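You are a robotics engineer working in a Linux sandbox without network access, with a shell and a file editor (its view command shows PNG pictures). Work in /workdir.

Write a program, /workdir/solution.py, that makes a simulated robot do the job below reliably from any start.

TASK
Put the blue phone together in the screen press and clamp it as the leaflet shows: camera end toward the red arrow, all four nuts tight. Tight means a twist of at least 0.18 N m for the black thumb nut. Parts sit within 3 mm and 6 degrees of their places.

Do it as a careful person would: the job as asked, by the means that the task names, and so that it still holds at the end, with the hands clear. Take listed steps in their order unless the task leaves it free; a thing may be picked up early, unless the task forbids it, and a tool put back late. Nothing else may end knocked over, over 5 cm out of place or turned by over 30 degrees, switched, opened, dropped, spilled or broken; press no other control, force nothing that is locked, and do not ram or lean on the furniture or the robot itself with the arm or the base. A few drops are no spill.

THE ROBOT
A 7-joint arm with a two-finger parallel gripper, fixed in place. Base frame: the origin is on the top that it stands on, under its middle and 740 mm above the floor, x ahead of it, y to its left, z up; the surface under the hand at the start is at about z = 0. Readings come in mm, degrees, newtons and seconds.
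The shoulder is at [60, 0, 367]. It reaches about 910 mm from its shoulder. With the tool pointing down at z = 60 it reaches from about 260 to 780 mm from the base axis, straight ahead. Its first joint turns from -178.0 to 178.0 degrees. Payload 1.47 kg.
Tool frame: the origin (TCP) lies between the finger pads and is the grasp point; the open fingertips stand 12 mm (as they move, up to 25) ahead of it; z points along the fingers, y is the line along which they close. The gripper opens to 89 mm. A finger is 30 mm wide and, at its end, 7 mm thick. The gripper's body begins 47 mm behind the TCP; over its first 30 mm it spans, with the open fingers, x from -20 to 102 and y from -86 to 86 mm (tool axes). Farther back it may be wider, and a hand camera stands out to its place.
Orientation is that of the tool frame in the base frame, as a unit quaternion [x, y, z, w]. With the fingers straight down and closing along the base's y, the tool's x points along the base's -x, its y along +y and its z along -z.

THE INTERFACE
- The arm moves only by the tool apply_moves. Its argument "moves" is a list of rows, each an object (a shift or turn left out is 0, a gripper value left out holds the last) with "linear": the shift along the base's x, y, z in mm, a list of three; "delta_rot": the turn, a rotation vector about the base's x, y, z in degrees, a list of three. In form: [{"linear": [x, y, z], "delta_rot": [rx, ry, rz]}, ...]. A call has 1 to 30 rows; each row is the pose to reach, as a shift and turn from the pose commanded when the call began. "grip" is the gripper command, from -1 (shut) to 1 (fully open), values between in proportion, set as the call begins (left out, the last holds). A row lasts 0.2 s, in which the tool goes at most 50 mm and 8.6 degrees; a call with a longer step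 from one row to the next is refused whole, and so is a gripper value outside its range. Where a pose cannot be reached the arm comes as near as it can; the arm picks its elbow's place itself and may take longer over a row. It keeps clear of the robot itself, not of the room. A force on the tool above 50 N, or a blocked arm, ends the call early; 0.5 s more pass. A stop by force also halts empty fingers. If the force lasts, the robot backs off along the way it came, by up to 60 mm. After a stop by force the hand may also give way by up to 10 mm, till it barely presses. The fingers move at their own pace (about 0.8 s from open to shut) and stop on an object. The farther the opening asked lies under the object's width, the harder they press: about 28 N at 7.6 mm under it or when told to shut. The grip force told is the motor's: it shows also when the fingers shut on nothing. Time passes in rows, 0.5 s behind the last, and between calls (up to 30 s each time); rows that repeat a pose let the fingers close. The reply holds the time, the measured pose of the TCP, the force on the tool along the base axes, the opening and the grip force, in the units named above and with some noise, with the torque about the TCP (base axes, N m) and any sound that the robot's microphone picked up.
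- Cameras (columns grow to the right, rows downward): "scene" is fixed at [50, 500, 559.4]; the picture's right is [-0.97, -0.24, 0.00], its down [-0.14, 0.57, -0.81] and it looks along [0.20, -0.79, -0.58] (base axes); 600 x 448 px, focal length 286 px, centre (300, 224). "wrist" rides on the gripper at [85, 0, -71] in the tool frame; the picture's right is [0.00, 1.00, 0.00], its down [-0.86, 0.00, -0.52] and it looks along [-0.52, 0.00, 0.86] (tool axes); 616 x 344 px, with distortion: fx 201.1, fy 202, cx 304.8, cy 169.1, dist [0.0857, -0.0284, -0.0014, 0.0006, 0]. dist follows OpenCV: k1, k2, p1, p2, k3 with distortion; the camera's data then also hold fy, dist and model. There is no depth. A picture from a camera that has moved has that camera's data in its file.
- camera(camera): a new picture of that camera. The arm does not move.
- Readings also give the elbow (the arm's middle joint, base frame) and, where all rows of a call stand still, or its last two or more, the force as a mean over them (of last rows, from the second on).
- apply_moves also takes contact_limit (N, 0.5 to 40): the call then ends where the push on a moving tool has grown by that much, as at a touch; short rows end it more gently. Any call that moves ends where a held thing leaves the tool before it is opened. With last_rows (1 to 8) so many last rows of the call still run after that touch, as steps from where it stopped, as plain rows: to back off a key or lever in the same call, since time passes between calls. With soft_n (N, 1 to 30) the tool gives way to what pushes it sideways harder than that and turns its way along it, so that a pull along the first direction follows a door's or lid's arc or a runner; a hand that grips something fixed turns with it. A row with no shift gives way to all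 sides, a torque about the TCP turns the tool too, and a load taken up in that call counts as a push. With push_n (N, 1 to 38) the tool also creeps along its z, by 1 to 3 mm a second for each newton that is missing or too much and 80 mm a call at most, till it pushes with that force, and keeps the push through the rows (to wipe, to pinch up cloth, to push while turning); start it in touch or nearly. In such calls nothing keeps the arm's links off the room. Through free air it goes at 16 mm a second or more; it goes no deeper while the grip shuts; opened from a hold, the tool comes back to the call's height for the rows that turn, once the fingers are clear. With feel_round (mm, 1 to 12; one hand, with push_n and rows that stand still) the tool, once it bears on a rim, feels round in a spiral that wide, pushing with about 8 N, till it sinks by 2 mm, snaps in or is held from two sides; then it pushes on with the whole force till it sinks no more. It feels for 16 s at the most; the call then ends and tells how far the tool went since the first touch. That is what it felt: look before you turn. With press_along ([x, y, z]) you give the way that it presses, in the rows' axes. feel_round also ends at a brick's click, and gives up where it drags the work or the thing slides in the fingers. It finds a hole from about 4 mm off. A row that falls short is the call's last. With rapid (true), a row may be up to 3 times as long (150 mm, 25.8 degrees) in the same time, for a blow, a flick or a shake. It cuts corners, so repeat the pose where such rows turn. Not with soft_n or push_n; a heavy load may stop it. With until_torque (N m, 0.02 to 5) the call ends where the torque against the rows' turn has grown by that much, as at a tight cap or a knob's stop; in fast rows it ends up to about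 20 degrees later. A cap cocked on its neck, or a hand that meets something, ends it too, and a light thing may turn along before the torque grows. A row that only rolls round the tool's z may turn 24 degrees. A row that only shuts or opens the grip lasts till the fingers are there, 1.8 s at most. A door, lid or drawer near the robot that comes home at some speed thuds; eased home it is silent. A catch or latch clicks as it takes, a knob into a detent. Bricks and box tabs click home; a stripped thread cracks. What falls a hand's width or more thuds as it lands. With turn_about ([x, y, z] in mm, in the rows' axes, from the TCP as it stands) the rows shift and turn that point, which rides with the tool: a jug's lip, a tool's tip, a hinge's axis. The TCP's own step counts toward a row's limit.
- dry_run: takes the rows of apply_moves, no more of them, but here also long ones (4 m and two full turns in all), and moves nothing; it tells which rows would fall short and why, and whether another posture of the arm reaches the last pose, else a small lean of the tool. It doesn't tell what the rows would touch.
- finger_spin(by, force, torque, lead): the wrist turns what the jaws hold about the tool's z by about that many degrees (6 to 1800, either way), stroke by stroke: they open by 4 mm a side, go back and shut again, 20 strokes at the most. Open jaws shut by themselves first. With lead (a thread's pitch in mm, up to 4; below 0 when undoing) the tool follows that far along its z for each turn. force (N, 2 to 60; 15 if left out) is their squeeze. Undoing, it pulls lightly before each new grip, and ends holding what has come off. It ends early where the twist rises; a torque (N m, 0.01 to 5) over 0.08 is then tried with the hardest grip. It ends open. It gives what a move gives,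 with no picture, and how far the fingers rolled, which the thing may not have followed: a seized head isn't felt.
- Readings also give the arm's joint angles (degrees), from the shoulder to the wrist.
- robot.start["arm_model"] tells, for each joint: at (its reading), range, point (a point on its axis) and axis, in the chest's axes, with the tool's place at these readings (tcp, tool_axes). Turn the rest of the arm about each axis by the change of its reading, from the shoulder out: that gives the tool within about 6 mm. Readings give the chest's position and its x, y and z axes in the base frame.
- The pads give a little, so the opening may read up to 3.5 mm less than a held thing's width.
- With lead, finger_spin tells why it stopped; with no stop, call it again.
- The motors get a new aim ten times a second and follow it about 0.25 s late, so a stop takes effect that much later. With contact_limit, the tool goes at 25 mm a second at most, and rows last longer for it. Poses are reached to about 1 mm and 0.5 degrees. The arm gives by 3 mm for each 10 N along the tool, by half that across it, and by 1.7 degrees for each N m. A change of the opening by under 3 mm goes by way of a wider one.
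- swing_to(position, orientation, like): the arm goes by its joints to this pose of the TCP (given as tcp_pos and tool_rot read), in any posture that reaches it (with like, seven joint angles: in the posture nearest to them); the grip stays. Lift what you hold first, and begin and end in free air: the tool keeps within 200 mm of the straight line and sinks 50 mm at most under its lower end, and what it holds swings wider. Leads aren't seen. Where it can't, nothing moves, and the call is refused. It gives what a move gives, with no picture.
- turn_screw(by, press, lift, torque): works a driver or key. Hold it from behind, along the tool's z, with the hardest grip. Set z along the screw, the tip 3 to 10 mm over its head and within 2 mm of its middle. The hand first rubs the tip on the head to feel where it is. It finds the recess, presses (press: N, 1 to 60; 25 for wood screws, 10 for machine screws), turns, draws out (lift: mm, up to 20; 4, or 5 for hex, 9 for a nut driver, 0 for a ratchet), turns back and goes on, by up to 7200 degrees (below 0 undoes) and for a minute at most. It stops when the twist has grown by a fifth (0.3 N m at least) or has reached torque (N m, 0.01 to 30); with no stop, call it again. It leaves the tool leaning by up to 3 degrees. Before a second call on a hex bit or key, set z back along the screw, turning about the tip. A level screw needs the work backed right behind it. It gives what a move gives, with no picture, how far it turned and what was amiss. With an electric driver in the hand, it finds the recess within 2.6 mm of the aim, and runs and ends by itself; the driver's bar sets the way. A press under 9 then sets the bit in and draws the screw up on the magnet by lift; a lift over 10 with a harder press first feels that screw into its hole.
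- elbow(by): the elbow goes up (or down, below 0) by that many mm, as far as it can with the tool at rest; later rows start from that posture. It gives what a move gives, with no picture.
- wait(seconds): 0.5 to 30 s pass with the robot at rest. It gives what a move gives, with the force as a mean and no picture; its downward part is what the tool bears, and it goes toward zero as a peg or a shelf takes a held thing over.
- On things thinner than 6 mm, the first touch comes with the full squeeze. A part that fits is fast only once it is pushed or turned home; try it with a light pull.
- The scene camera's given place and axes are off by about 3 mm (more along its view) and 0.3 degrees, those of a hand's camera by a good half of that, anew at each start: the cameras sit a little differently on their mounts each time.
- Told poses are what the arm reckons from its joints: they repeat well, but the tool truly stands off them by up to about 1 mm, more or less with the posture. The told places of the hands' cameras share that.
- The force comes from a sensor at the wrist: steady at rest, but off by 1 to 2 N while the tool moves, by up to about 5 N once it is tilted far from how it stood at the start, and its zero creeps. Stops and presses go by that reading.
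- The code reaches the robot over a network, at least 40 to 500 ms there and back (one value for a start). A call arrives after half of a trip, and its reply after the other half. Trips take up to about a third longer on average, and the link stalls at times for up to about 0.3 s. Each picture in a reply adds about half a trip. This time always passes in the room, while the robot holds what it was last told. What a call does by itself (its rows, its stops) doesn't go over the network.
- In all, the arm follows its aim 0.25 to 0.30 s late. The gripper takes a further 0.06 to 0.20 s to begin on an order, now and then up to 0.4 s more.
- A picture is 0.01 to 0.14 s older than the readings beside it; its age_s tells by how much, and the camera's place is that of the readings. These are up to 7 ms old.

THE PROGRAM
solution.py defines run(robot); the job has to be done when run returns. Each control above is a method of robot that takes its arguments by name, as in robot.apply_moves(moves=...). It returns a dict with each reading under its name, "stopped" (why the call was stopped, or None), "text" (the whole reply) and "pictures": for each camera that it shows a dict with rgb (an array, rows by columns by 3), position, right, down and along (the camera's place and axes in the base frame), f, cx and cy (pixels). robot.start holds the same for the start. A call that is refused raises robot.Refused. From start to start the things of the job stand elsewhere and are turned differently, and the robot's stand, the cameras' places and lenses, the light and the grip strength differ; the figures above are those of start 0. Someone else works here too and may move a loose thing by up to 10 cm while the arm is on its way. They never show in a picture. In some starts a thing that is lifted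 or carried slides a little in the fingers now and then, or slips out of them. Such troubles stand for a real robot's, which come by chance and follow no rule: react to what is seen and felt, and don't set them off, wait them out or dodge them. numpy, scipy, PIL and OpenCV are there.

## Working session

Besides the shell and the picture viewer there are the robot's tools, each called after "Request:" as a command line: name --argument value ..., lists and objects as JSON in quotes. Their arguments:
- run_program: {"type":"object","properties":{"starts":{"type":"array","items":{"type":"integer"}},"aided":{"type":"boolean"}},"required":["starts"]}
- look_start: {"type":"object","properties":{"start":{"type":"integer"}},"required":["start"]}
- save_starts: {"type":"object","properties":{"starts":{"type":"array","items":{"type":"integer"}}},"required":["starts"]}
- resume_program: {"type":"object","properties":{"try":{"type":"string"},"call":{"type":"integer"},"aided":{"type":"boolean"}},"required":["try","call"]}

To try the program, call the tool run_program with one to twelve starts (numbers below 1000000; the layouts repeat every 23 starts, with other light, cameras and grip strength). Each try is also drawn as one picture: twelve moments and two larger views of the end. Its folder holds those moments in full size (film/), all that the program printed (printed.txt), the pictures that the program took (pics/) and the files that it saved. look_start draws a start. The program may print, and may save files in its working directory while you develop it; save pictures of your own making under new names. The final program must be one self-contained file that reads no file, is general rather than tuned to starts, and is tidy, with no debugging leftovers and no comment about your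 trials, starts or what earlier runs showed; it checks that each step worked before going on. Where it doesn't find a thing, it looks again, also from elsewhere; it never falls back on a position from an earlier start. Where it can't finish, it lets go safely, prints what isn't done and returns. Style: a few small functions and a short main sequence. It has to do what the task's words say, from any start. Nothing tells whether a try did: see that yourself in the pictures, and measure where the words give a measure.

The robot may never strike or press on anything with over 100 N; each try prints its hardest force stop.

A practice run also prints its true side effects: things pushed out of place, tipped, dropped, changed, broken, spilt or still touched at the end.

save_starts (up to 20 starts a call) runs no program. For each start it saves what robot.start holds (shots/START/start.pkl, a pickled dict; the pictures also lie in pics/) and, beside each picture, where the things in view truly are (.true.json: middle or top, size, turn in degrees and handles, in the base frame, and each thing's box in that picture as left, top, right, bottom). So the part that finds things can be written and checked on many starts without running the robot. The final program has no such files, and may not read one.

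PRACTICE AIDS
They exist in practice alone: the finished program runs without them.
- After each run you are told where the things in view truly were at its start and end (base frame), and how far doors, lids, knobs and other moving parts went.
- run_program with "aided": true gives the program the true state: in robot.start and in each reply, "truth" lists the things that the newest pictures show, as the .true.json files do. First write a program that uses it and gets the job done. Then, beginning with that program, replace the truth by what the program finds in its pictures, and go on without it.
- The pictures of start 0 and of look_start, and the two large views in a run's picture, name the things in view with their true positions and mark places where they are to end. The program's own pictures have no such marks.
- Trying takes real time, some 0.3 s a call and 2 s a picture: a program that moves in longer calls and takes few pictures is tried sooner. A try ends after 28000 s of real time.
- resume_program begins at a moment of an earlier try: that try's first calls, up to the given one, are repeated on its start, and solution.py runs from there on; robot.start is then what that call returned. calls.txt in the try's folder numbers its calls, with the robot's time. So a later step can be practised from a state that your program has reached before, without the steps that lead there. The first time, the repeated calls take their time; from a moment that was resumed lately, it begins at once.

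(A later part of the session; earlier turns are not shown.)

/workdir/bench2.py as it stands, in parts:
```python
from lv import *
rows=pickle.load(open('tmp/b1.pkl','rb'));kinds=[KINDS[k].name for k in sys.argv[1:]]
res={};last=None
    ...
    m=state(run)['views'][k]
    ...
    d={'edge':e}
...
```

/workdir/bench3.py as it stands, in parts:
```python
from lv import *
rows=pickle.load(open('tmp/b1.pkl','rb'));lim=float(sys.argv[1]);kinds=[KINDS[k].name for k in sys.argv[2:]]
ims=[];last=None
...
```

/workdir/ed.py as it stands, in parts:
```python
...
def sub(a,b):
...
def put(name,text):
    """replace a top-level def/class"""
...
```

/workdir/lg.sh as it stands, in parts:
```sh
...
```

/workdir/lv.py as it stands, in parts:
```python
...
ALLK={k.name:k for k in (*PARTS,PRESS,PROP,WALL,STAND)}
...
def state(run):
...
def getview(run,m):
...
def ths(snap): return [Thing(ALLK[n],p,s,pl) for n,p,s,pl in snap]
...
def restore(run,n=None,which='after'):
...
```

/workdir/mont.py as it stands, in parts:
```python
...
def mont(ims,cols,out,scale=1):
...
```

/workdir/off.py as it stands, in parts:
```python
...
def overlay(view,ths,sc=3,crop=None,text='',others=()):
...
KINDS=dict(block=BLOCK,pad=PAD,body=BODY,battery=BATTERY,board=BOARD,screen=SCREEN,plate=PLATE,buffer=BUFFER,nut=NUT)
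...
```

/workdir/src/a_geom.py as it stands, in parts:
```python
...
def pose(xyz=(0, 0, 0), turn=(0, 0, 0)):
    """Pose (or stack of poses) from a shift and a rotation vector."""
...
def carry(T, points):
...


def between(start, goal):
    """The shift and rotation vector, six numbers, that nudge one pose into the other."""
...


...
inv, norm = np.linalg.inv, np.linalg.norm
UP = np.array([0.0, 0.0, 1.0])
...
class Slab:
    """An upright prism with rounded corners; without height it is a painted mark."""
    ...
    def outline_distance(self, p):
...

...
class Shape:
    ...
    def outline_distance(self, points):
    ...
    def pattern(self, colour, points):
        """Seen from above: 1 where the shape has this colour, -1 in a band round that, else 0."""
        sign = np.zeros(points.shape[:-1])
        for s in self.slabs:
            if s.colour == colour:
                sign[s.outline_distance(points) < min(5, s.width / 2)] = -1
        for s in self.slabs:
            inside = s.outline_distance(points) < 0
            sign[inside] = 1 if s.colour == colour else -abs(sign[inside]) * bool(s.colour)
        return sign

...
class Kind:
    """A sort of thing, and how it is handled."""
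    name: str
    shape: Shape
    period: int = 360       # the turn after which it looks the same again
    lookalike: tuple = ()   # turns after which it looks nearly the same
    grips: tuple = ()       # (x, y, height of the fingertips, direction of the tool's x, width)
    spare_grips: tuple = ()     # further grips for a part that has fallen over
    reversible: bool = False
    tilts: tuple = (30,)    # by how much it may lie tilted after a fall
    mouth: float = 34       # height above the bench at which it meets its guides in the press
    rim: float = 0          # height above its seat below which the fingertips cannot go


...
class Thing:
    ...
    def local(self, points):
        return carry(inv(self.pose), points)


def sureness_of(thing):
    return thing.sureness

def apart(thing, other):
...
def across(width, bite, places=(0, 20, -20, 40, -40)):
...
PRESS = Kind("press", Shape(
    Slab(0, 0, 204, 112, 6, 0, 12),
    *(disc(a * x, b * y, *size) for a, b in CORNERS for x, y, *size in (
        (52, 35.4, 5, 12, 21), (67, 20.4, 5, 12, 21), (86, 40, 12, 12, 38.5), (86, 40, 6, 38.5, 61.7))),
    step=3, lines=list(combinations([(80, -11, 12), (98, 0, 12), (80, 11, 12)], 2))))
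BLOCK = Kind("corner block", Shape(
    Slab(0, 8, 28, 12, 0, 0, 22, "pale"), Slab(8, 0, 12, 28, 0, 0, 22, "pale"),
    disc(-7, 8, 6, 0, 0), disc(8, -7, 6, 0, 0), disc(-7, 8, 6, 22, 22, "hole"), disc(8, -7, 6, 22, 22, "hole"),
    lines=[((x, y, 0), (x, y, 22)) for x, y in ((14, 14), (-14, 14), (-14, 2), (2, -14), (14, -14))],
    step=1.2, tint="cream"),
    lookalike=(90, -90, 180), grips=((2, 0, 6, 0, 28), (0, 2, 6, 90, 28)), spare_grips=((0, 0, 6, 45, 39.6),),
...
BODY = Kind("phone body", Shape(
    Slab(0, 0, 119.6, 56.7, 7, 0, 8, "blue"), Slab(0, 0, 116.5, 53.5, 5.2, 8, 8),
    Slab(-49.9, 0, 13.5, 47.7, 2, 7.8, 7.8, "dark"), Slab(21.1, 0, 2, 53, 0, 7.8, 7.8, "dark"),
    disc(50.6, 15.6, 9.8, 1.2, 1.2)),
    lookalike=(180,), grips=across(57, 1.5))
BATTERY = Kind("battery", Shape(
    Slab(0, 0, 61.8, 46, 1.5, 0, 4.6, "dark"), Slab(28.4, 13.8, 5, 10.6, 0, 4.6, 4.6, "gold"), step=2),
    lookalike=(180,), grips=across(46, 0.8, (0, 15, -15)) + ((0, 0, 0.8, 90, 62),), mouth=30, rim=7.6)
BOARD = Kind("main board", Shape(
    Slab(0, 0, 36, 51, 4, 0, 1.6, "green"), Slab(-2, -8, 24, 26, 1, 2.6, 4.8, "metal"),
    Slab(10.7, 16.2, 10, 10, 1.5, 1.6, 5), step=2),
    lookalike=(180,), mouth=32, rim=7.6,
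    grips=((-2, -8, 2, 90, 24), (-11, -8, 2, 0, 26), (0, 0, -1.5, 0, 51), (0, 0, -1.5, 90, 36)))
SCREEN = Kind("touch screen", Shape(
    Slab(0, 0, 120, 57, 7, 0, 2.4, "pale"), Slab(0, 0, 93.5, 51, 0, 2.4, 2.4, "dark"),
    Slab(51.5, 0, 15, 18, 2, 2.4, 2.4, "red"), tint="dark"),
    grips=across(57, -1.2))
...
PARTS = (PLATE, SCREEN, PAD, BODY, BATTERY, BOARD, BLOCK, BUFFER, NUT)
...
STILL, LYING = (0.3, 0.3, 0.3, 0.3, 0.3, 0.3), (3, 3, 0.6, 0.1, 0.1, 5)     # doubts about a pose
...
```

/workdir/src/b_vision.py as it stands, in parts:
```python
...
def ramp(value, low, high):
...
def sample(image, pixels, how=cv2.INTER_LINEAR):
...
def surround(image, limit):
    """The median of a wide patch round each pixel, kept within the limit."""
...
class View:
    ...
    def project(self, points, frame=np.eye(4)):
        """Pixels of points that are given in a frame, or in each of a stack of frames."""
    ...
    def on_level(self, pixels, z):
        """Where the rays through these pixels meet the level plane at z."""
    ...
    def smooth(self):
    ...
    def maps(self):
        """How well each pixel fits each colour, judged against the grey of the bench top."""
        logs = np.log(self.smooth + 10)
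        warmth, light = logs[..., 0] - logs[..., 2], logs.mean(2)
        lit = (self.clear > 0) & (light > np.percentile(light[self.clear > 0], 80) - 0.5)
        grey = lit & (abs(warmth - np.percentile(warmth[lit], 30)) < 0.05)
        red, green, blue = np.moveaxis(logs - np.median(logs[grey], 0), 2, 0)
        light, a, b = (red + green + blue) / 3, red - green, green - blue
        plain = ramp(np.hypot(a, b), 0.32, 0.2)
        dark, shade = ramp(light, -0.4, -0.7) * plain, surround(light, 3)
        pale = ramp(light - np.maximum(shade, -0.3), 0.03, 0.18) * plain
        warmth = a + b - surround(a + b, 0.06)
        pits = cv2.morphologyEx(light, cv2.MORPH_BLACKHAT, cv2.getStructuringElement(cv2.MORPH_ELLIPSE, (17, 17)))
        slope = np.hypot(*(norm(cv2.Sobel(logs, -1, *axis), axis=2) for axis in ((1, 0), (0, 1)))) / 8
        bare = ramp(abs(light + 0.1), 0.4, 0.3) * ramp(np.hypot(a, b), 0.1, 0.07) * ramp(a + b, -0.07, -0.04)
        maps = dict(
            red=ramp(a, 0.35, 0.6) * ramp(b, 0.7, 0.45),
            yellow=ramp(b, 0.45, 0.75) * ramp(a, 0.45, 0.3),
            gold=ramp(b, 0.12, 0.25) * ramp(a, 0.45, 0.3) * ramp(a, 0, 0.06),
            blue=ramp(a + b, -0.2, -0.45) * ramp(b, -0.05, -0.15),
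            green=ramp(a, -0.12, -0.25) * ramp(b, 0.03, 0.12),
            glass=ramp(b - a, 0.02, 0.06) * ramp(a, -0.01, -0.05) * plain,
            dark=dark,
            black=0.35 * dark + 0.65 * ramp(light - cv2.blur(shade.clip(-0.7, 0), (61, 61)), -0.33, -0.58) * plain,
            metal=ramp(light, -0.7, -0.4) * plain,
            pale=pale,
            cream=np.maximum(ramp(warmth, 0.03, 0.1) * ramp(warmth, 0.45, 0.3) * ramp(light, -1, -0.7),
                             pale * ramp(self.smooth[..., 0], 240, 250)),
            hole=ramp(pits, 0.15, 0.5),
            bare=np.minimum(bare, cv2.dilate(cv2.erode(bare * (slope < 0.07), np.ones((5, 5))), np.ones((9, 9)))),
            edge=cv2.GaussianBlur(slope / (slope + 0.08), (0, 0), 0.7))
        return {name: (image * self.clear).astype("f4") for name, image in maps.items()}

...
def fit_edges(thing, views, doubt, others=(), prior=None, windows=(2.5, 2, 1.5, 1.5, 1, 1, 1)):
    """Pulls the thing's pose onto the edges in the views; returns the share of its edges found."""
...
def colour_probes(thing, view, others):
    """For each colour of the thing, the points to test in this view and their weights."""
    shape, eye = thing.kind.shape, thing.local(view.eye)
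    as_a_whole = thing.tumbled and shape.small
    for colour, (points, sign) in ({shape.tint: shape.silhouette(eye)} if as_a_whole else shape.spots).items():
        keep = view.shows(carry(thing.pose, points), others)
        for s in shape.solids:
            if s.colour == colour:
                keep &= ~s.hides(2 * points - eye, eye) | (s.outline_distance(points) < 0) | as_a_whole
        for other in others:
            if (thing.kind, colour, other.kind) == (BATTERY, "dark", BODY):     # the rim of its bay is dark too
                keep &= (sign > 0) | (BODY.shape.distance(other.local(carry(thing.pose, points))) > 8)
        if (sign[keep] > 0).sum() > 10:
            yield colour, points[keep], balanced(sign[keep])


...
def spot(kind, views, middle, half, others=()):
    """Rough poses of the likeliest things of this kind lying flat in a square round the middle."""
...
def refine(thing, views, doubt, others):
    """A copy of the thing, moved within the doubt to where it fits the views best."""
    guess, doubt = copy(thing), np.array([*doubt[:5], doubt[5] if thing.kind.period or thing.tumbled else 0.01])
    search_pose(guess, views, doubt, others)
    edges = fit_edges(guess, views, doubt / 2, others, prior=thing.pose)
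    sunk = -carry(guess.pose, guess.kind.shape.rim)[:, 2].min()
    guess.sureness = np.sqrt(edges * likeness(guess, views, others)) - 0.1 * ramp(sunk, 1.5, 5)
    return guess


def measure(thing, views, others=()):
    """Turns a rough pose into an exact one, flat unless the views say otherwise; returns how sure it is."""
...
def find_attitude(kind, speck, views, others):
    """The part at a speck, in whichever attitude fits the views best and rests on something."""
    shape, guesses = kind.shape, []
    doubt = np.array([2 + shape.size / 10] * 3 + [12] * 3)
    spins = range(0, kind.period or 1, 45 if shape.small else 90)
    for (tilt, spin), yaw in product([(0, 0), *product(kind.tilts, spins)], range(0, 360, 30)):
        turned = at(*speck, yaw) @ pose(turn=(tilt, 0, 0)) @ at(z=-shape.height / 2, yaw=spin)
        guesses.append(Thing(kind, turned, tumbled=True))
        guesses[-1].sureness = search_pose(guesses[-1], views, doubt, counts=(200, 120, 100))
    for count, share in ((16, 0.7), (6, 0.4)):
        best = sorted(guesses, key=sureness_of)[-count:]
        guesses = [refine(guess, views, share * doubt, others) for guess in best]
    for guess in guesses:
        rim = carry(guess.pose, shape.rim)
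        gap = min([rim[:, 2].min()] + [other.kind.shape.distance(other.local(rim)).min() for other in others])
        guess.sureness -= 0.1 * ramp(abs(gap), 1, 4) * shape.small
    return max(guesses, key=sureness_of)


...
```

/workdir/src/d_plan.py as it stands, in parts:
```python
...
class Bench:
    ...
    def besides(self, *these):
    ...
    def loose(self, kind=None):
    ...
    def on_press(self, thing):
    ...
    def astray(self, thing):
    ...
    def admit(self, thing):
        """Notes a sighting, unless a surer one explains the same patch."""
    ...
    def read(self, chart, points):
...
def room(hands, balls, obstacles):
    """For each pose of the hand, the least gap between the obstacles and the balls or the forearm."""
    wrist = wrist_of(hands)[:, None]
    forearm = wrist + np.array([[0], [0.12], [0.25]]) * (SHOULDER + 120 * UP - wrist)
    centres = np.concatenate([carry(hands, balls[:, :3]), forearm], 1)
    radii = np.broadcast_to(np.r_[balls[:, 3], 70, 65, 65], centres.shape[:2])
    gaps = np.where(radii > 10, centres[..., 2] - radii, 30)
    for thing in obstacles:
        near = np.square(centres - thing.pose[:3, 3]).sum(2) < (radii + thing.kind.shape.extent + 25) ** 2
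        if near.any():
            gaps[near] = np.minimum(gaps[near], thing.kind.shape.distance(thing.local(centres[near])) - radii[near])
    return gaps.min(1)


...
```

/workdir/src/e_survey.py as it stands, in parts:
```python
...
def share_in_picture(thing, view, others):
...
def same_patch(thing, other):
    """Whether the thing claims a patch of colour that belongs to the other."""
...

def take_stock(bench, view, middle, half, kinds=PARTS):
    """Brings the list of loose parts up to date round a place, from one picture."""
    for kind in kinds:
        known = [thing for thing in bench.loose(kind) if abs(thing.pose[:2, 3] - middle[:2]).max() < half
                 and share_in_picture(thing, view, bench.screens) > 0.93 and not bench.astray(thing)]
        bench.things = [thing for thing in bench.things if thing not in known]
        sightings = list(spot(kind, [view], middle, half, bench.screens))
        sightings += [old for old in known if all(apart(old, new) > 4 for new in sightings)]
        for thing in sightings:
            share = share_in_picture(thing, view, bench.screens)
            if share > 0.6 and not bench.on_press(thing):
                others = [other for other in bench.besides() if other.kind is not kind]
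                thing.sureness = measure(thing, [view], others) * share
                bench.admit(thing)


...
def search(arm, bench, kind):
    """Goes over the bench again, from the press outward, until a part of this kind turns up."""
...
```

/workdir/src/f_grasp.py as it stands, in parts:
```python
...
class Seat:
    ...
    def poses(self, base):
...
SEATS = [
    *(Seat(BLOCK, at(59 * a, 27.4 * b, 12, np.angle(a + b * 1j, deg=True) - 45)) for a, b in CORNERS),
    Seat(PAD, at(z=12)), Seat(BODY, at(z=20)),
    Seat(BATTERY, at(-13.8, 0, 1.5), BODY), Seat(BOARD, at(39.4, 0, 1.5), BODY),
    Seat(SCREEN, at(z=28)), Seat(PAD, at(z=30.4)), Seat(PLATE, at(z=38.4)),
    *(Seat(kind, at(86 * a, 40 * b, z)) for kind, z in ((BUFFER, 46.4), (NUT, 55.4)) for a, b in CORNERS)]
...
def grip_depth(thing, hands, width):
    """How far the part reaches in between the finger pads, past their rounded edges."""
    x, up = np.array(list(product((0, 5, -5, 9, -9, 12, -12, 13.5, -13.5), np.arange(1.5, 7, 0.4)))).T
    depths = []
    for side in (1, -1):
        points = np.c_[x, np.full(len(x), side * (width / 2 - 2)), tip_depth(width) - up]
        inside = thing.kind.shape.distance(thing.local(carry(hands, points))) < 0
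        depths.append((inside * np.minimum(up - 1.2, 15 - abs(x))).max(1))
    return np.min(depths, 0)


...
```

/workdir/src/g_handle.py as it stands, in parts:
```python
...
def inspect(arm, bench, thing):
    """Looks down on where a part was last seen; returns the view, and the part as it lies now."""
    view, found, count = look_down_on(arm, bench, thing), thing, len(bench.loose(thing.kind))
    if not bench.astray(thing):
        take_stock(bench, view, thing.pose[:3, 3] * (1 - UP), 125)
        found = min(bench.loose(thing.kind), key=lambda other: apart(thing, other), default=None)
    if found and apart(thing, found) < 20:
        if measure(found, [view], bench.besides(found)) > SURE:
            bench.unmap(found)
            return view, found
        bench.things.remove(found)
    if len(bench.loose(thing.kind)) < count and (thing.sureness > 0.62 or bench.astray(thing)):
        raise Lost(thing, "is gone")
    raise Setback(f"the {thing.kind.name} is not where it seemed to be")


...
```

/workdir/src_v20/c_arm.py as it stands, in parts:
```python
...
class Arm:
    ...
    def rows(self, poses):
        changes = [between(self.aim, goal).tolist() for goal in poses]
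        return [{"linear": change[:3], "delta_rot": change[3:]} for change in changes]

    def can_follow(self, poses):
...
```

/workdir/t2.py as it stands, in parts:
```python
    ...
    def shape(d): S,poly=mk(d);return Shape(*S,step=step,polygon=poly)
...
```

View /workdir/tmp/a.png

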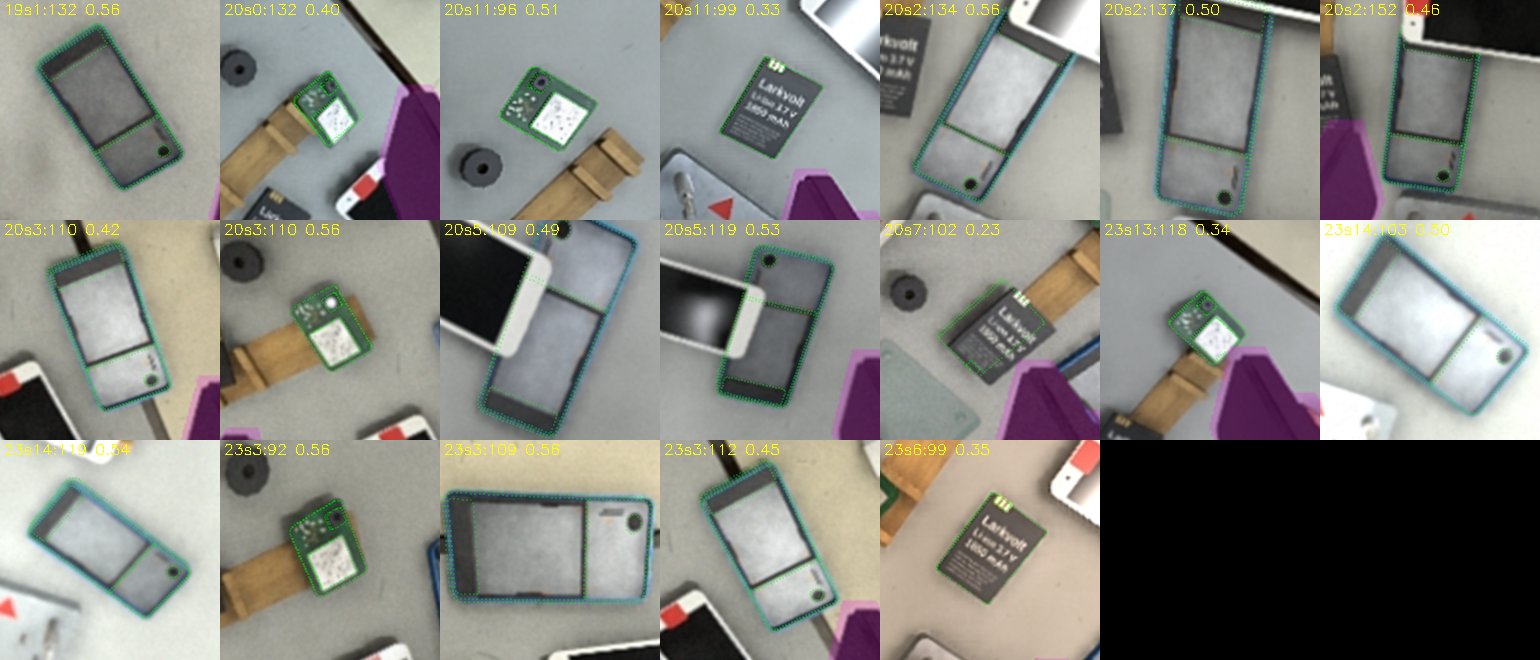

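```bash
cd /workdir && cat > t24.py <<'EOF'
from lv import *
rows=pickle.load(open('tmp/b1.pkl','rb'))
def lab(v):
    logs = np.log(v.smooth + 10)
    warmth, light = logs[..., 0] - logs[..., 2], logs.mean(2)
    lit = (v.clear > 0) & (light > np.percentile(light[v.clear > 0], 80) - 0.5)
    grey = lit & (abs(warmth - np.percentile(warmth[lit], 30)) < 0.05)
    g=np.median(logs[grey], 0)
    red, green, blue = np.moveaxis(logs - g, 2, 0)
    light=(red + green + blue) / 3
    pits = cv2.morphologyEx(light, cv2.MORPH_BLACKHAT, cv2.getStructuringElement(cv2.MORPH_ELLIPSE, (17, 17)))
    return np.dstack([light, red - green, green - blue,surround(light,3),pits,v.smooth.min(2),v.smooth.max(2)]).astype('f4'),np.exp(g)-10
np.set_printoptions(precision=2,suppress=True,linewidth=200)
for s in sys.argv[1:]:
    run,n,kind,col=s.split(':');run='0'+run.replace('s','_start')
    for r,k,name,P,mine in rows:
        if r==run and name==KINDS[kind].name and state(run)['views'][k]['n']==int(n):
            v=getview(run,state(run)['views'][k]);t=Thing(KINDS[kind],P);fit_edges(t,[v],np.array(LYING)/2);M,g=lab(v)
            for c,p,w in colour_probes(t,v,()):
                if c==col:
                    x=np.stack([sample(M[...,i].copy(),v.project(p,t.pose)) for i in range(7)],1);print(s,g.round(0),'in',np.median(x[w>0],0),'out',np.median(x[w<0],0))
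EOF
python3 t24.py 23s13:118:board:green 20s0:132:board:green 20s11:96:board:green 20s3:110:board:green 23s13:118:board:metal 20s0:132:board:metal 20s3:110:board:metal 23s3:112:body:dark 20s3:110:body:dark 19s1:132:body:dark 20s5:119:body:dark 19s1:132:body:blue 23s14:103:body:blue 20s5:119:body:blue 23s14:67:block:pale 23s14:67:block:hole 23s14:70:block:pale 23s14:58:block:pale 23s6:99:battery:gold 20s11:99:battery:gold 20s7:102:battery:gold
```

```text
23s13:118:board:green [150. 152. 153.] in [ -0.35  -0.13   0.07   0.01   0.33  95.39 117.72] out [  0.03  -0.    -0.     0.01   0.04 154.7  159.39]
20s0:132:board:green [147. 158. 160.] in [ -0.42  -0.16   0.09  -0.01   0.42  83.69 114.02] out [  0.04  -0.01  -0.    -0.03   0.07 151.1  166.93]
20s11:96:board:green [159. 167. 169.] in [ -0.48  -0.14   0.08  -0.06   0.43  89.17 109.51] out [ -0.04  -0.     0.01  -0.07   0.02 151.47 161.15]
20s3:110:board:green [135. 134. 124.] in [ -0.33  -0.17   0.09   0.1    0.46  80.67 104.58] out [  0.06  -0.01  -0.01   0.15   0.12 134.27 150.07]
23s13:118:board:metal [150. 152. 153.] in [  0.4    0.01  -0.01  -0.01   0.02 229.11 235.83] out [ -0.39  -0.11   0.07   0.01   0.37  89.15 111.56]
20s0:132:board:metal [147. 158. 160.] in [  0.38   0.02  -0.    -0.04   0.02 222.63 238.28] out [ -0.38  -0.14   0.05  -0.02   0.45  90.   113.85]
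20s3:110:board:metal [135. 134. 124.] in [  0.42  -0.    -0.04   0.15   0.04 199.35 209.66] out [ -0.28  -0.14   0.09   0.15   0.48  79.02 109.22]
23s3:112:body:dark [146. 145. 133.] in [-0.51 -0.02 -0.07  0.15  0.48 76.79 87.74] out [ -0.23  -0.09  -0.13   0.15   0.3  103.52 121.53]
20s3:110:body:dark [135. 134. 124.] in [-0.48 -0.02 -0.07  0.2   0.48 73.14 83.47] out [ -0.24  -0.11  -0.14   0.2    0.35  94.63 111.54]
19s1:132:body:dark [179. 178. 167.] in [-1.01 -0.01 -0.05 -0.06  0.58 54.57 63.28] out [ -0.38  -0.08  -0.13  -0.04   0.04 107.53 126.08]
20s5:119:body:dark [156. 158. 155.] in [-1.09 -0.01 -0.04 -0.06  0.62 43.33 47.67] out [ -0.38  -0.08  -0.11  -0.04   0.07  93.89 116.72]
19s1:132:body:blue [179. 178. 167.] in [ -0.56  -0.12  -0.17  -0.07   0.17  86.32 108.54] out [ -0.2   -0.02  -0.03  -0.06   0.01 137.55 144.1 ]
23s14:103:body:blue [253. 254. 250.] in [ -0.44  -0.15  -0.16  -0.11   0.26 137.66 183.79] out [ -0.22  -0.04  -0.01  -0.11   0.09 189.23 206.72]
20s5:119:body:blue [156. 158. 155.] in [ -0.49  -0.11  -0.16  -0.06   0.18  80.1  106.85] out [ -0.19  -0.02  -0.03  -0.08   0.   123.78 131.97]
23s14:67:block:pale [239. 243. 233.] in [  0.06   0.02  -0.03   0.01   0.   252.25 254.19] out [ -0.05   0.01   0.01  -0.     0.07 220.77 231.19]
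23s14:67:block:pale [239. 243. 233.] in [  0.06   0.02  -0.03  -0.     0.   252.83 254.25] out [ -0.09   0.     0.    -0.01   0.08 213.11 222.08]
23s14:67:block:pale [239. 243. 233.] in [  0.06   0.02  -0.03  -0.11   0.   250.57 254.21] out [ -0.2    0.     0.01  -0.11   0.1  185.85 197.58]
23s14:67:block:hole [239. 243. 233.] in [ -0.14   0.02   0.01   0.01   0.2  200.92 212.22] out [  0.06   0.02  -0.03   0.01   0.   250.83 253.72]
23s14:67:block:hole [239. 243. 233.] in [ -0.14   0.02   0.     0.01   0.21 201.26 210.41] out [  0.06   0.02  -0.03   0.01   0.01 251.58 253.81]
23s14:67:block:hole [239. 243. 233.] in [ -0.28   0.02   0.04  -0.13   0.34 168.76 184.92] out [  0.05   0.02  -0.02  -0.11   0.   247.75 253.43]
23s14:70:block:pale [244. 248. 239.] in [  0.04   0.02  -0.03   0.04   0.   253.38 254.42] out [  0.03   0.01  -0.02   0.04   0.02 248.35 253.49]
23s14:70:block:pale [244. 248. 239.] in [  0.04   0.02  -0.03   0.01   0.   253.31 254.48] out [  0.01   0.    -0.     0.04   0.03 240.29 249.88]
23s14:58:block:pale [215. 218. 209.] in [  0.16   0.02  -0.04   0.06   0.   252.   254.01] out [  0.02   0.    -0.     0.06   0.09 214.27 223.72]
23s14:58:block:pale [215. 218. 209.] in [  0.16   0.02  -0.04   0.11   0.   252.52 254.26] out [  0.09   0.    -0.01   0.08   0.04 231.22 239.6 ]
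23s14:58:block:pale [215. 218. 209.] in [  0.16   0.02  -0.04   0.01   0.   253.52 254.38] out [ -0.06  -0.    -0.01   0.04   0.08 197.37 205.65]
23s6:99:battery:gold [210. 191. 171.] in [  0.    -0.03   0.14  -0.11   0.08 155.8  217.3 ] out [ -0.36   0.     0.01  -0.11   0.31 112.57 149.23]
20s11:99:battery:gold [162. 171. 173.] in [  0.14   0.06   0.06  -0.06   0.05 189.8  202.52] out [ -0.31   0.01  -0.    -0.06   0.32 117.94 127.6 ]
20s7:102:battery:gold [183. 181. 174.] in [  0.08  -0.     0.04  -0.2    0.05 184.39 201.45] out [ -0.41   0.01   0.01  -0.2    0.3   93.41 128.77]
```

```bash
cd /workdir && cat ed.py && cp -r src src_v23 && cat > bench4.py <<'EOF'
"""false and true sightings in survey views: bench4.py out runs..."""
from lv import *
import re
cv2.setNumThreads(1)
out=[]
for run in sys.argv[2:]:
    s=open(f'runs/{run}/log.txt').read();a=int(re.search(r'\[(\d+)\] > survey',s)[1]);b=int(re.search(r'\[(\d+)\] < survey',s)[1])
    ms=[m for m in state(run)['views'] if a<m['n']<=b]
    for m in ms:
        v=getview(run,m);T=ths(m['after']);scr=[x for x in T if x.kind not in PARTS and x.kind is not PRESS]
        mid=v.on_level(np.array([[305.,110.]]),0)[0]
        for kind in (BODY,BATTERY,BOARD,BLOCK,SCREEN):
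            for t in spot(kind,[v],mid,150,scr):
                sh=share_in_picture(t,v,scr)
                if sh>.6 and PRESS.shape.outline_distance(T[0].local(t.pose[:3,3]))>0:
                    t.sureness=measure(t,[v],[x for x in T if x.kind is not kind])*sh
                    out.append((run,m['k'],kind.name,t.pose,t.sureness))
pickle.dump(out,open(sys.argv[1],'wb'))
EOF
cat > e2.py <<'EOF'
from ed import *
sub('''                sign[s.outline_distance(points) < min(5, s.width / 2)] = -1
''','''                on_shape = (self.outline_distance(points) < 0) | (colour == self.slabs[0].colour)
                sign[on_shape & (s.outline_distance(points) < min(5, s.width / 2))] = -1
''')
sub('''        light, a, b = (red + green + blue) / 3, red - green, green - blue
''','''        clipped = ramp(self.smooth.min(2), 240, 252)    # such pixels are brighter than they read
        light, a, b = (red + green + blue) / 3 + 0.2 * clipped, red - green, green - blue
''')
sub('''gold=ramp(b, 0.12, 0.25) * ramp(a, 0.45, 0.3) * ramp(a, 0, 0.06),''','''gold=np.maximum(ramp(b, 0.12, 0.25) * ramp(a, 0.45, 0.3) * ramp(a, 0, 0.06), pale),''')
sub('''blue=ramp(a + b, -0.2, -0.45)''','''blue=ramp(a + b, -0.15, -0.36)''')
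sub('''green=ramp(a, -0.12, -0.25) * ramp(b, 0.03, 0.12)''','''green=ramp(a, -0.07, -0.17) * ramp(b, 0.02, 0.08)''')
EOF
python3 e2.py; python3 bench2.py block body battery board screen plate nut > tmp/b2n.txt; awk '{split($NF,a,"/"); if (a[1]<0.68) print}' tmp/b2n.txt
```

```text
import re,glob
def _find(a):
    fs=[f for f in sorted(glob.glob('/workdir/src/[a-y]_*.py')) if a in open(f).read()]
    assert len(fs)==1,(a,fs);return fs[0]
def sub(a,b):
    f=_find(a);s=open(f).read();assert s.count(a)==1,(a,s.count(a));open(f,'w').write(s.replace(a,b))
def put(name,text):
    """replace a top-level def/class"""
    key=name if name.startswith('class ') else 'def '+name+'('
    f=_find('\n'+key);s=open(f).read();a=s.index('\n'+key)+1
    m=re.search(r'\n\n\n(?=\S)',s[a:]);b=a+m.start() if m else len(s.rstrip('\n'))
    new=s[:a]+text.strip('\n')+s[b:] if text.strip() else s[:a].rstrip('\n')+s[b:]
    open(f,'w').write(new)
attery 20s3    4 edge 0.40/0.54 dark 0.38/0.52 gold 0.58/0.67 S 0.47/0.54
attery 23s14   3 edge 0.53/0.79 dark 0.55/0.57 gold 0.70/0.72 S 0.58/0.70
attery 23s3    4 edge 0.46/0.57 dark 0.38/0.56 gold 0.62/0.72 S 0.47/0.60
 block 20s5   12 edge 0.69/0.81 pale 0.35/0.80 hole 0.59/0.74 S 0.63/0.77
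 block 23s14  13 edge 0.39/0.59 pale 0.00/0.74 hole 0.38/0.56 S 0.40/0.60
 board 20s0    4 edge 0.77/0.84 green 0.53/0.78 metal 0.30/0.71 S 0.55/0.79
 board 20s11   4 edge 0.87/0.89 green 0.52/0.75 metal 0.33/0.61 S 0.60/0.77
 board 20s3    2 edge 0.74/0.77 green 0.55/0.57 metal 0.26/0.35 S 0.55/0.58
 board 23s13   3 edge 0.77/0.85 green 0.44/0.77 metal 0.26/0.71 S 0.51/0.79
 board 23s14   3 edge 0.72/0.77 green 0.54/0.69 metal 0.44/0.65 S 0.59/0.75
 board 23s17   3 edge 0.56/0.80 green 0.57/0.71 metal 0.66/0.76 S 0.61/0.74
 board 23s3    3 edge 0.51/0.74 green 0.56/0.58 metal 0.26/0.44 S 0.50/0.54
e body 19s1    4 edge 0.51/0.57 blue 0.56/0.74 dark 0.62/0.77 S 0.60/0.63
e body 20s0    3 edge 0.55/0.57 blue 0.65/0.85 dark 0.69/0.76 S 0.66/0.67
e body 20s11   3 edge 0.59/0.61 blue 0.75/0.83 dark 0.64/0.76 S 0.64/0.70
e body 20s2    3 edge 0.55/0.57 blue 0.52/0.66 dark 0.26/0.37 S 0.46/0.52
e body 20s3    2 edge 0.60/0.63 blue 0.62/0.62 dark 0.21/0.34 S 0.47/0.53
e body 20s5    3 edge 0.47/0.49 blue 0.52/0.52 dark 0.54/0.57 S 0.51/0.55
e body 20s7    3 edge 0.60/0.63 blue 0.80/0.82 dark 0.56/0.72 S 0.66/0.70
e body 23s13   2 edge 0.54/0.57 blue 0.75/0.77 dark 0.61/0.74 S 0.62/0.65
e body 23s14   3 edge 0.48/0.49 blue 0.66/0.69 dark 0.64/0.65 S 0.57/0.58
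e body 23s15   3 edge 0.61/0.63 blue 0.68/0.79 dark 0.60/0.74 S 0.66/0.68
e body 23s16   3 edge 0.48/0.64 blue 0.74/0.82 dark 0.71/0.71 S 0.61/0.68
e body 23s17   2 edge 0.57/0.59 blue 0.76/0.77 dark 0.75/0.78 S 0.66/0.67
e body 23s3    2 edge 0.54/0.56 blue 0.64/0.66 dark 0.28/0.45 S 0.49/0.54
e body 23s6    4 edge 0.54/0.64 blue 0.69/0.81 dark 0.63/0.75 S 0.64/0.68
e body 23s9    2 edge 0.53/0.57 blue 0.75/0.77 dark 0.66/0.75 S 0.61/0.65
mb nut 19s1    8 edge 0.62/0.69 black 0.65/0.74 S 0.66/0.75
mb nut 23s14  12 edge 0.48/0.68 black 0.71/0.78 S 0.62/0.73
screen 23s14   3 edge 0.41/0.60 pale 0.07/0.75 dark 0.34/0.77 red 0.40/0.64 S 0.35/0.69
```

```bash
cd /workdir && grep -n "clipped" src/*.py | head -3 && cat > e2.py <<'EOF'
from ed import *
sub('''        warmth = a + b - surround(a + b, 0.06)
''','''        green, warmth = ramp(a, -0.07, -0.17) * ramp(b, 0.02, 0.08), a + b - surround(a + b, 0.06)
''')
sub('''green=ramp(a, -0.07, -0.17) * ramp(b, 0.02, 0.08),''','''green=green,''')
sub('''metal=ramp(light, -0.7, -0.4) * plain,''','''metal=ramp(light, -0.7, -0.4) * plain * (1 - green),''')
sub('''Slab(-49.9, 0, 13.5, 47.7, 2, 7.8, 7.8, "dark"), Slab(21.1, 0, 2, 53, 0, 7.8, 7.8, "dark"),''','''Slab(-49.9, 0, 13.5, 47.7, 2, 7.8, 7.8, "black"), Slab(21.1, 0, 2, 53, 0, 7.8, 7.8, "black"),''')
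sub('''    lookalike=(180,), grips=across(57, 1.5))''','''    lookalike=(180,), grips=across(57, 1.5), clarity=0.72)''')
sub('''    lookalike: tuple = ()   # turns after which it looks nearly the same
''','''    lookalike: tuple = ()   # turns after which it looks nearly the same
    clarity: float = 1      # share of its edges that a picture tells apart
''')
sub('''    edges = fit_edges(guess, views, doubt / 2, others, prior=thing.pose)
''','''    edges = fit_edges(guess, views, doubt / 2, others, prior=thing.pose) / thing.kind.clarity
''')
EOF
python3 e2.py; python3 bench2.py body board > tmp/b2n.txt; awk '{split($NF,a,"/"); if (a[1]<0.7) print}' tmp/b2n.txt
export OMP_NUM_THREADS=1 OPENBLAS_NUM_THREADS=1
(python3 bench4.py tmp/f1.pkl 023_start14 023_start3 020_start2 023_start13 &  python3 bench4.py tmp/f2.pkl 020_start5 023_start15 023_start6 020_start11; wait)
cat > bench5.py <<'EOF'
from lv import *
rows=pickle.load(open('tmp/b1.pkl','rb'));F=[x for f in ('tmp/f1.pkl','tmp/f2.pkl') for x in pickle.load(open(f,'rb'))]
ims=[];st={}
for run,k,name,P,s in sorted(F,key=lambda x:-x[4]):
    true=[Thing(ALLK[n],p) for r,_,n,p,_ in rows if r==run];t=Thing(ALLK[name],P)
    if any(x.kind is t.kind and apart(x,t)<6 for x in true): st.setdefault(name,[[],[]])[0].append(s);continue
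    if any(apart(x,t)<100 and (same_patch(x,t) or same_patch(t,x)) for x in true): continue
    st.setdefault(name,[[],[]])[1].append(s)
    if s>.42 and len(ims)<28:
        m=state(run)['views'][k];ims.append(overlay(getview(run,m),[t],sc=2,crop=200,text=f"{run[1:].replace('_start','s')}:{m['n']} {name[-5:]} {s:.2f}"))
for n,(a,b) in st.items(): print(n,'true',len(a),np.percentile(a,[0,10,50]).round(2),'false',len(b),np.round(b[:6],2))
if ims: mont(ims,7,'tmp/a.png')
EOF
python3 bench5.py
```

```text
src/b_vision.py:111:        clipped = ramp(self.smooth.min(2), 240, 252)    # such pixels are brighter than they read
src/b_vision.py:112:        light, a, b = (red + green + blue) / 3 + 0.2 * clipped, red - green, green - blue
 board 20s0    4 edge 0.77/0.84 green 0.51/0.79 metal 0.50/0.81 S 0.62/0.82
 board 20s11   4 edge 0.87/0.89 green 0.52/0.80 metal 0.50/0.67 S 0.68/0.80
 board 20s3    2 edge 0.74/0.77 green 0.59/0.61 metal 0.51/0.55 S 0.66/0.67
 board 23s13   3 edge 0.77/0.85 green 0.43/0.79 metal 0.45/0.79 S 0.58/0.82
 board 23s14   3 edge 0.72/0.77 green 0.60/0.69 metal 0.51/0.78 S 0.63/0.77
 board 23s17   3 edge 0.56/0.80 green 0.62/0.74 metal 0.68/0.69 S 0.60/0.75
 board 23s3    3 edge 0.51/0.74 green 0.59/0.61 metal 0.51/0.60 S 0.55/0.64
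 board 23s9    3 edge 0.62/0.73 green 0.74/0.77 metal 0.76/0.80 S 0.69/0.75
e body 19s1    4 edge 0.51/0.57 blue 0.56/0.68 black 0.60/0.75 S 0.60/0.62
e body 20s0    3 edge 0.55/0.57 blue 0.61/0.76 black 0.67/0.78 S 0.65/0.65
e body 20s11   3 edge 0.59/0.61 blue 0.68/0.76 black 0.59/0.78 S 0.61/0.69
e body 20s2    3 edge 0.55/0.57 blue 0.50/0.51 black 0.10/0.43 S 0.36/0.51
e body 20s3    2 edge 0.60/0.63 blue 0.61/0.63 black 0.36/0.47 S 0.53/0.58
e body 20s5    3 edge 0.47/0.49 blue 0.55/0.56 black 0.52/0.57 S 0.50/0.57
e body 20s7    3 edge 0.60/0.63 blue 0.72/0.73 black 0.60/0.78 S 0.66/0.69
e body 23s13   2 edge 0.54/0.57 blue 0.70/0.72 black 0.62/0.77 S 0.61/0.65
e body 23s14   3 edge 0.48/0.49 blue 0.60/0.63 black 0.63/0.64 S 0.56/0.56
e body 23s15   3 edge 0.61/0.63 blue 0.67/0.78 black 0.64/0.73 S 0.67/0.68
e body 23s16   3 edge 0.48/0.64 blue 0.72/0.72 black 0.69/0.71 S 0.59/0.67
e body 23s17   2 edge 0.57/0.59 blue 0.70/0.70 black 0.76/0.81 S 0.64/0.67
e body 23s3    2 edge 0.54/0.56 blue 0.57/0.60 black 0.41/0.53 S 0.54/0.56
e body 23s6    4 edge 0.54/0.64 blue 0.66/0.74 black 0.59/0.71 S 0.62/0.66
e body 23s9    2 edge 0.53/0.57 blue 0.64/0.67 black 0.73/0.80 S 0.60/0.65
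touch screen true 33 [0.36 0.55 0.76] false 109 [0.27 0.27 0.26 0.26 0.26 0.24]
corner block true 121 [0.17 0.62 0.81] false 551 [0.42 0.41 0.41 0.4  0.4  0.4 ]
phone body true 45 [0.59 0.63 0.72] false 192 [0.39 0.35 0.33 0.32 0.31 0.31]
main board true 31 [0.43 0.46 0.73] false 22 [0.33 0.26 0.24 0.2  0.2  0.2 ]
battery true 41 [0.24 0.38 0.73] false 366 [0.46 0.46 0.43 0.42 0.4  0.39]
```

```bash
cd /workdir && cat >> bench5.py <<'EOF'
for run,k,name,P,s in sorted(F,key=lambda x:x[4]):
    true=[Thing(ALLK[n],p) for r,_,n,p,_ in rows if r==run];t=Thing(ALLK[name],P)
    if s<.5 and any(x.kind is t.kind and apart(x,t)<6 for x in true) and len(ims)<28:
        m=state(run)['views'][k];ims.append(overlay(getview(run,m),[t],sc=2,crop=200,text=f"T {run[1:].replace('_start','s')}:{m['n']} {s:.2f}"))
mont(ims,7,'tmp/a.png')
EOF
python3 bench5.py >/dev/null
```

```text
(no output)
```

View /workdir/tmp/a.png

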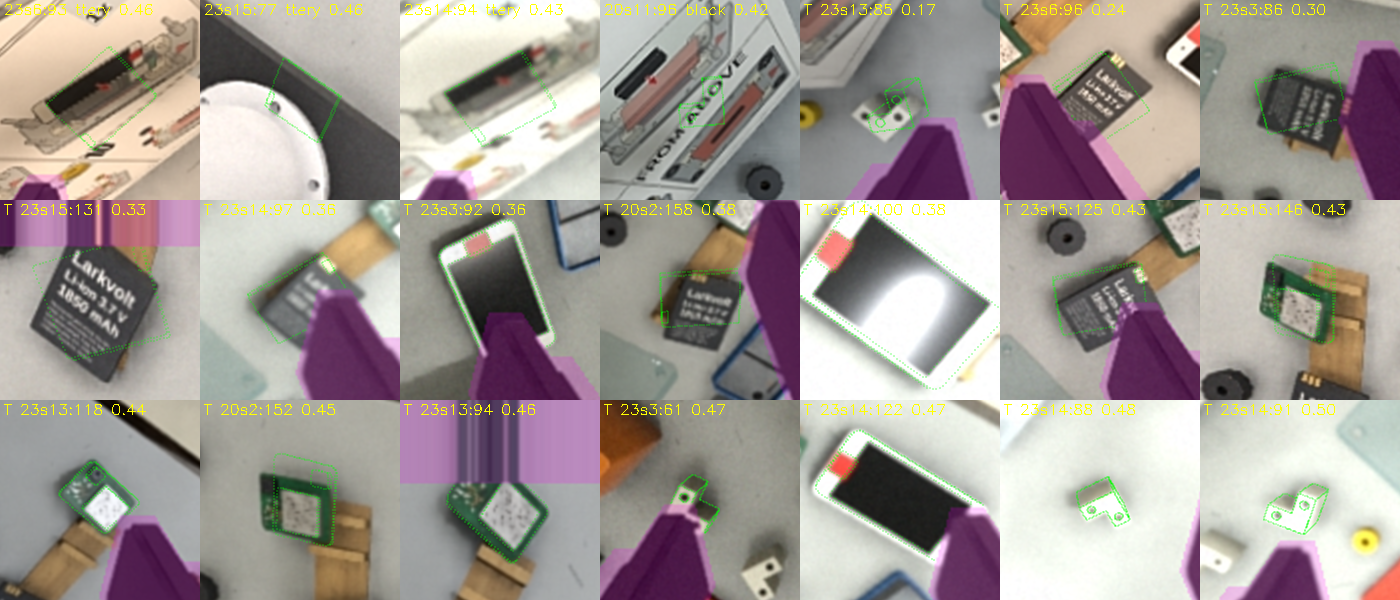

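```bash
cd /workdir && cat > e2.py <<'EOF'
from ed import *
put('take_stock','''
def take_stock(bench, view, middle, half, kinds=PARTS):
    """Brings the list of loose parts up to date round a place; a known part may show less clearly."""
    for kind in kinds:
        known = [thing for thing in bench.loose(kind) if abs(thing.pose[:2, 3] - middle[:2]).max() < half
                 and share_in_picture(thing, view, bench.screens) > 0.93 and not bench.astray(thing)]
        bench.things = [thing for thing in bench.things if thing not in known]
        for thing in [*known, *spot(kind, [view], middle, half, bench.screens)]:
            share, before = share_in_picture(thing, view, bench.screens), thing.sureness
            if share > 0.6 and all(other.distance(thing.pose[:3, 3] + UP) > 0 for other in bench.fixed):
                now = share * measure(thing, [view], [other for other in bench.besides() if other.kind is not kind])
                thing.sureness = max(now, (now + before) / 2) if now > 0.3 else now
                bench.admit(thing)
''')
sub('''        return carry(inv(self.pose), points)
''','''        return carry(inv(self.pose), points)

    def distance(self, points):
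        return self.kind.shape.distance(self.local(points))
''')
sub('BODY.shape.distance(other.local(carry(thing.pose, points)))','other.distance(carry(thing.pose, points))')
sub('other.kind.shape.distance(other.local(rim))','other.distance(rim)')
sub('thing.kind.shape.distance(thing.local(centres[near]))','thing.distance(centres[near])')
sub('thing.kind.shape.distance(thing.local(carry(hands, points)))','thing.distance(carry(hands, points))')
sub('''        changes = [between(self.aim, goal).tolist() for goal in poses]
        return [{"linear": change[:3], "delta_rot": change[3:]} for change in changes]
''','''        changes = np.array([between(self.aim, goal) for goal in poses])
        for last, turn in zip(changes[:, 3:], changes[1:, 3:]):
            if norm(turn - last) > 180:     # the way goes on beyond half a turn
                turn *= 1 - 360 / norm(turn)
        return [{"linear": change[:3], "delta_rot": change[3:]} for change in changes.tolist()]
''')
EOF
python3 e2.py; grep -n "misfit" runs/023_start14/log.txt | cut -c1-150; grep -h "< misfit" runs/02[023]*/log.txt | sed -E 's/.*misfit ([0-9.a-z]+) ([a-z]+)\(.*\)s([0-9.]+).*/\2 \3 \1/' | sort | awk '{if (c[$1]++<4) printf "%s:%s(%s) ", $1,$2,$3}'; echo; for r in 13:216 15:172 15:267 17:356; do ./lg.sh 023_start${r%:*} $((${r#*:}-3)) ${r#*:} 170 | grep -e dry -e '!'; done
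```

```text
203:[167] > misfit   block(481.6,-104.0,12.0 y-44.6 t0.3)s0.79 {kind=corner block place=(59.0,27.4,12.0 y0.0 t0.0) holder=press} 
208:[172] < misfit 0.32 block(482.3,-104.3,11.9 y-44.4 t0.0)s0.46 cpu 0.7
264:[194] > misfit   block(359.5,-59.6,12.0 y134.8 t0.3)s0.74 {kind=corner block place=(-59.0,-27.4,12.0 y-180.0 t0.0) holder=press} 
269:[199] < misfit 0.22 block(359.2,-58.8,11.8 y135.2 t0.0)s0.43 cpu 0.8
387:[254] > misfit   block(443.6,-142.9,12.0 y-134.0 t1.3)s0.76 {kind=corner block place=(59.0,-27.4,12.0 y-90.0 t0.0) holder=press} 
392:[259] < misfit 0.18 block(442.9,-142.6,11.6 y-134.1 t0.0)s0.43 cpu 0.7
battery:0.50(3.68) battery:0.54(1.82) battery:0.56(2.75) battery:0.56(4.16) block:0.43(0.18) block:0.43(0.22) block:0.46(0.32) block:0.50(0.15) board:0.61(0.29) board:0.62(0.23) board:0.63(0.33) board:0.64(0.26) body:0.58(0.41) body:0.61(0.14) body:0.62(0.38) body:0.62(0.47) buffer:0.71(0.22) buffer:0.72(0.28) buffer:0.72(0.32) buffer:0.74(0.13) nut:0.59(0.23) nut:0.62(0.16) nut:0.64(0.26) nut:0.65(0.06) pad:0.84(0.46) pad:0.87(0.35) pad:0.88(0.21) pad:0.88(0.30) plate:0.75(0.26) plate:0.77(0.23) plate:0.77(0.28) plate:0.77(0.36) screen:0.81(0.20) screen:0.81(0.63) screen:0.82(0.44) screen:0.83(0.23) 
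[214] dry would fall short: row 14,15,16,17,18,19 (row 14: joint 7 at its end (1 is at the shoulder); short by 13.0 mm and 144.0 degrees; another posture of the arm reach
[215] dry would fall short: row 14,15,16,17,18,19 (row 14: joint 7 at its end (1 is at the shoulder); short by 12.0 mm and 143.0 degrees; another posture of the arm reach
[216] dry would fall short: row 14,15,16,17,18,19 (row 14: joint 7 at its end (1 is at the shoulder); short by 13.0 mm and 145.0 degrees; another posture of the arm reach
[216] ! insert Setback('the corner block does not get to its place as it is held')
[170] dry would fall short: row 13,14 (row 13: joint 7 at its end (1 is at the shoulder); short by 3.0 mm and 21.0 degrees; another posture of the arm reaches the last po
[171] dry would fall short: row 13,14 (row 13: joint 7 at its end (1 is at the shoulder); short by 2.0 mm and 21.0 degrees; another posture of the arm reaches the last po
[172] dry would fall short: row 13,14 (row 13: joint 7 at its end (1 is at the shoulder); short by 1.0 mm and 18.0 degrees; another posture of the arm reaches the last po
[172] ! insert Setback('the corner block does not get to its place as it is held')
[265] dry would fall short: row 14,15,16,17,18,19 (row 14: joint 7 at its end (1 is at the shoulder); short by 12.0 mm and 143.0 degrees; another posture of the arm reach
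[266] dry would fall short: row 14,15,16,17,18,19 (row 14: joint 7 at its end (1 is at the shoulder); short by 11.0 mm and 141.0 degrees; another posture of the arm reach
[267] dry would fall short: row 14,15,16,17,18,19 (row 14: joint 7 at its end (1 is at the shoulder); short by 12.0 mm and 143.0 degrees; another posture of the arm reach
[267] ! insert Setback('the corner block does not get to its place as it is held')
[354] dry would fall short: row 13,14,15,16,17 (row 13: joint 7 at its end (1 is at the shoulder); short by 7.0 mm and 128.0 degrees; another posture of the arm reaches t
[355] dry would fall short: row 13,14,15,16,17 (row 13: joint 7 at its end (1 is at the shoulder); short by 7.0 mm and 128.0 degrees; another posture of the arm reaches t
[356] dry would fall short: row 13,14,15,16,17 (row 13: joint 7 at its end (1 is at the shoulder); short by 7.0 mm and 128.0 degrees; another posture of the arm reaches t
[356] ! insert Setback('the corner block does not get to its place as it is held')
```

```bash
cd /workdir && cat > t25.py <<'EOF'
from lv import *
import re
for run in sys.argv[1:]:
    s=open(f'runs/{run}/log.txt').read();out=[]
    for n in [int(x) for x in re.findall(r'\[(\d+)\] < misfit \S+ block',s)]:
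        ms=[m for m in state(run)['views'] if m['n']<=n][-2:];vs=[getview(run,m) for m in ms]
        a,b,_=restore(run,n,'before');t=[x for x in b.loose(BLOCK) if b.on_press(x)][0]
        S=measure(t,vs,b.besides(t,b.press));e=fit_edges(copy(t),vs,STILL,b.besides(t,b.press))
        d={}
        for v in vs:
            for c,p,w in colour_probes(t,v,()): d.setdefault(c,[]).append(round(float(sample(v.maps[c],v.project(p,t.pose))@w),2))
        emp=[measure(Thing(BLOCK,st.poses(b.press)[0]),vs,b.besides(b.press)) for st in SEATS[:4] if all(norm((st.poses(b.press)[0]-x.pose)[:2,3])>10 for x in b.things)]
        print(run,n,'S %.2f e %.2f'%(S,e),d,'empty',np.round(emp,2))
EOF
python3 t25.py 023_start14 023_start3 023_start15 023_start16
```

```text
023_start14 172 S 0.47 e 0.56 {'pale': [0.48, -0.08], 'hole': [0.72, 0.8]} empty [0.08 0.12 0.14]
023_start14 199 S 0.43 e 0.49 {'pale': [-0.19, -0.24], 'hole': [0.79, 0.67]} empty [0.21 0.1 ]
023_start14 259 S 0.44 e 0.43 {'pale': [0.56, -0.02], 'hole': [0.76, 0.69]} empty [0.09]
023_start3 140 S 0.69 e 0.76 {'pale': [0.37, 0.58], 'hole': [0.82, 0.91]} empty [0.18 0.11 0.15]
023_start3 166 S 0.55 e 0.74 {'pale': [0.03, -0.43], 'hole': [0.85, 0.75]} empty [0.1  0.14]
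023_start3 197 S 0.57 e 0.81 {'pale': [-0.02, -0.09], 'hole': [0.86, 0.8]} empty [0.]
023_start3 224 S 0.53 e 0.68 {'pale': [-0.1, -0.2], 'hole': [0.84, 0.83]} empty []
023_start15 202 S 0.72 e 0.81 {'pale': [0.62, 0.35], 'hole': [0.85, 0.85]} empty [0.09 0.13 0.13]
023_start15 231 S 0.55 e 0.79 {'pale': [-0.19, -0.33], 'hole': [0.86, 0.72]} empty [0.16 0.12]
023_start15 299 S 0.63 e 0.72 {'pale': [0.64, 0.12], 'hole': [0.86, 0.83]} empty [0.11]
023_start15 324 S 0.53 e 0.72 {'pale': [0.64, -0.36], 'hole': [0.83, 0.78]} empty []
023_start16 163 S 0.61 e 0.69 {'pale': [0.6, 0.11], 'hole': [0.81, 0.82]} empty [0.13 0.13 0.12]
023_start16 195 S 0.54 e 0.74 {'pale': [0.45, -0.37], 'hole': [0.85, 0.77]} empty [0.   0.11]
023_start16 220 S 0.60 e 0.68 {'pale': [0.46, 0.21], 'hole': [0.81, 0.85]} empty [0.1]
023_start16 246 S 0.55 e 0.76 {'pale': [0.49, -0.3], 'hole': [0.79, 0.86]} empty []
```

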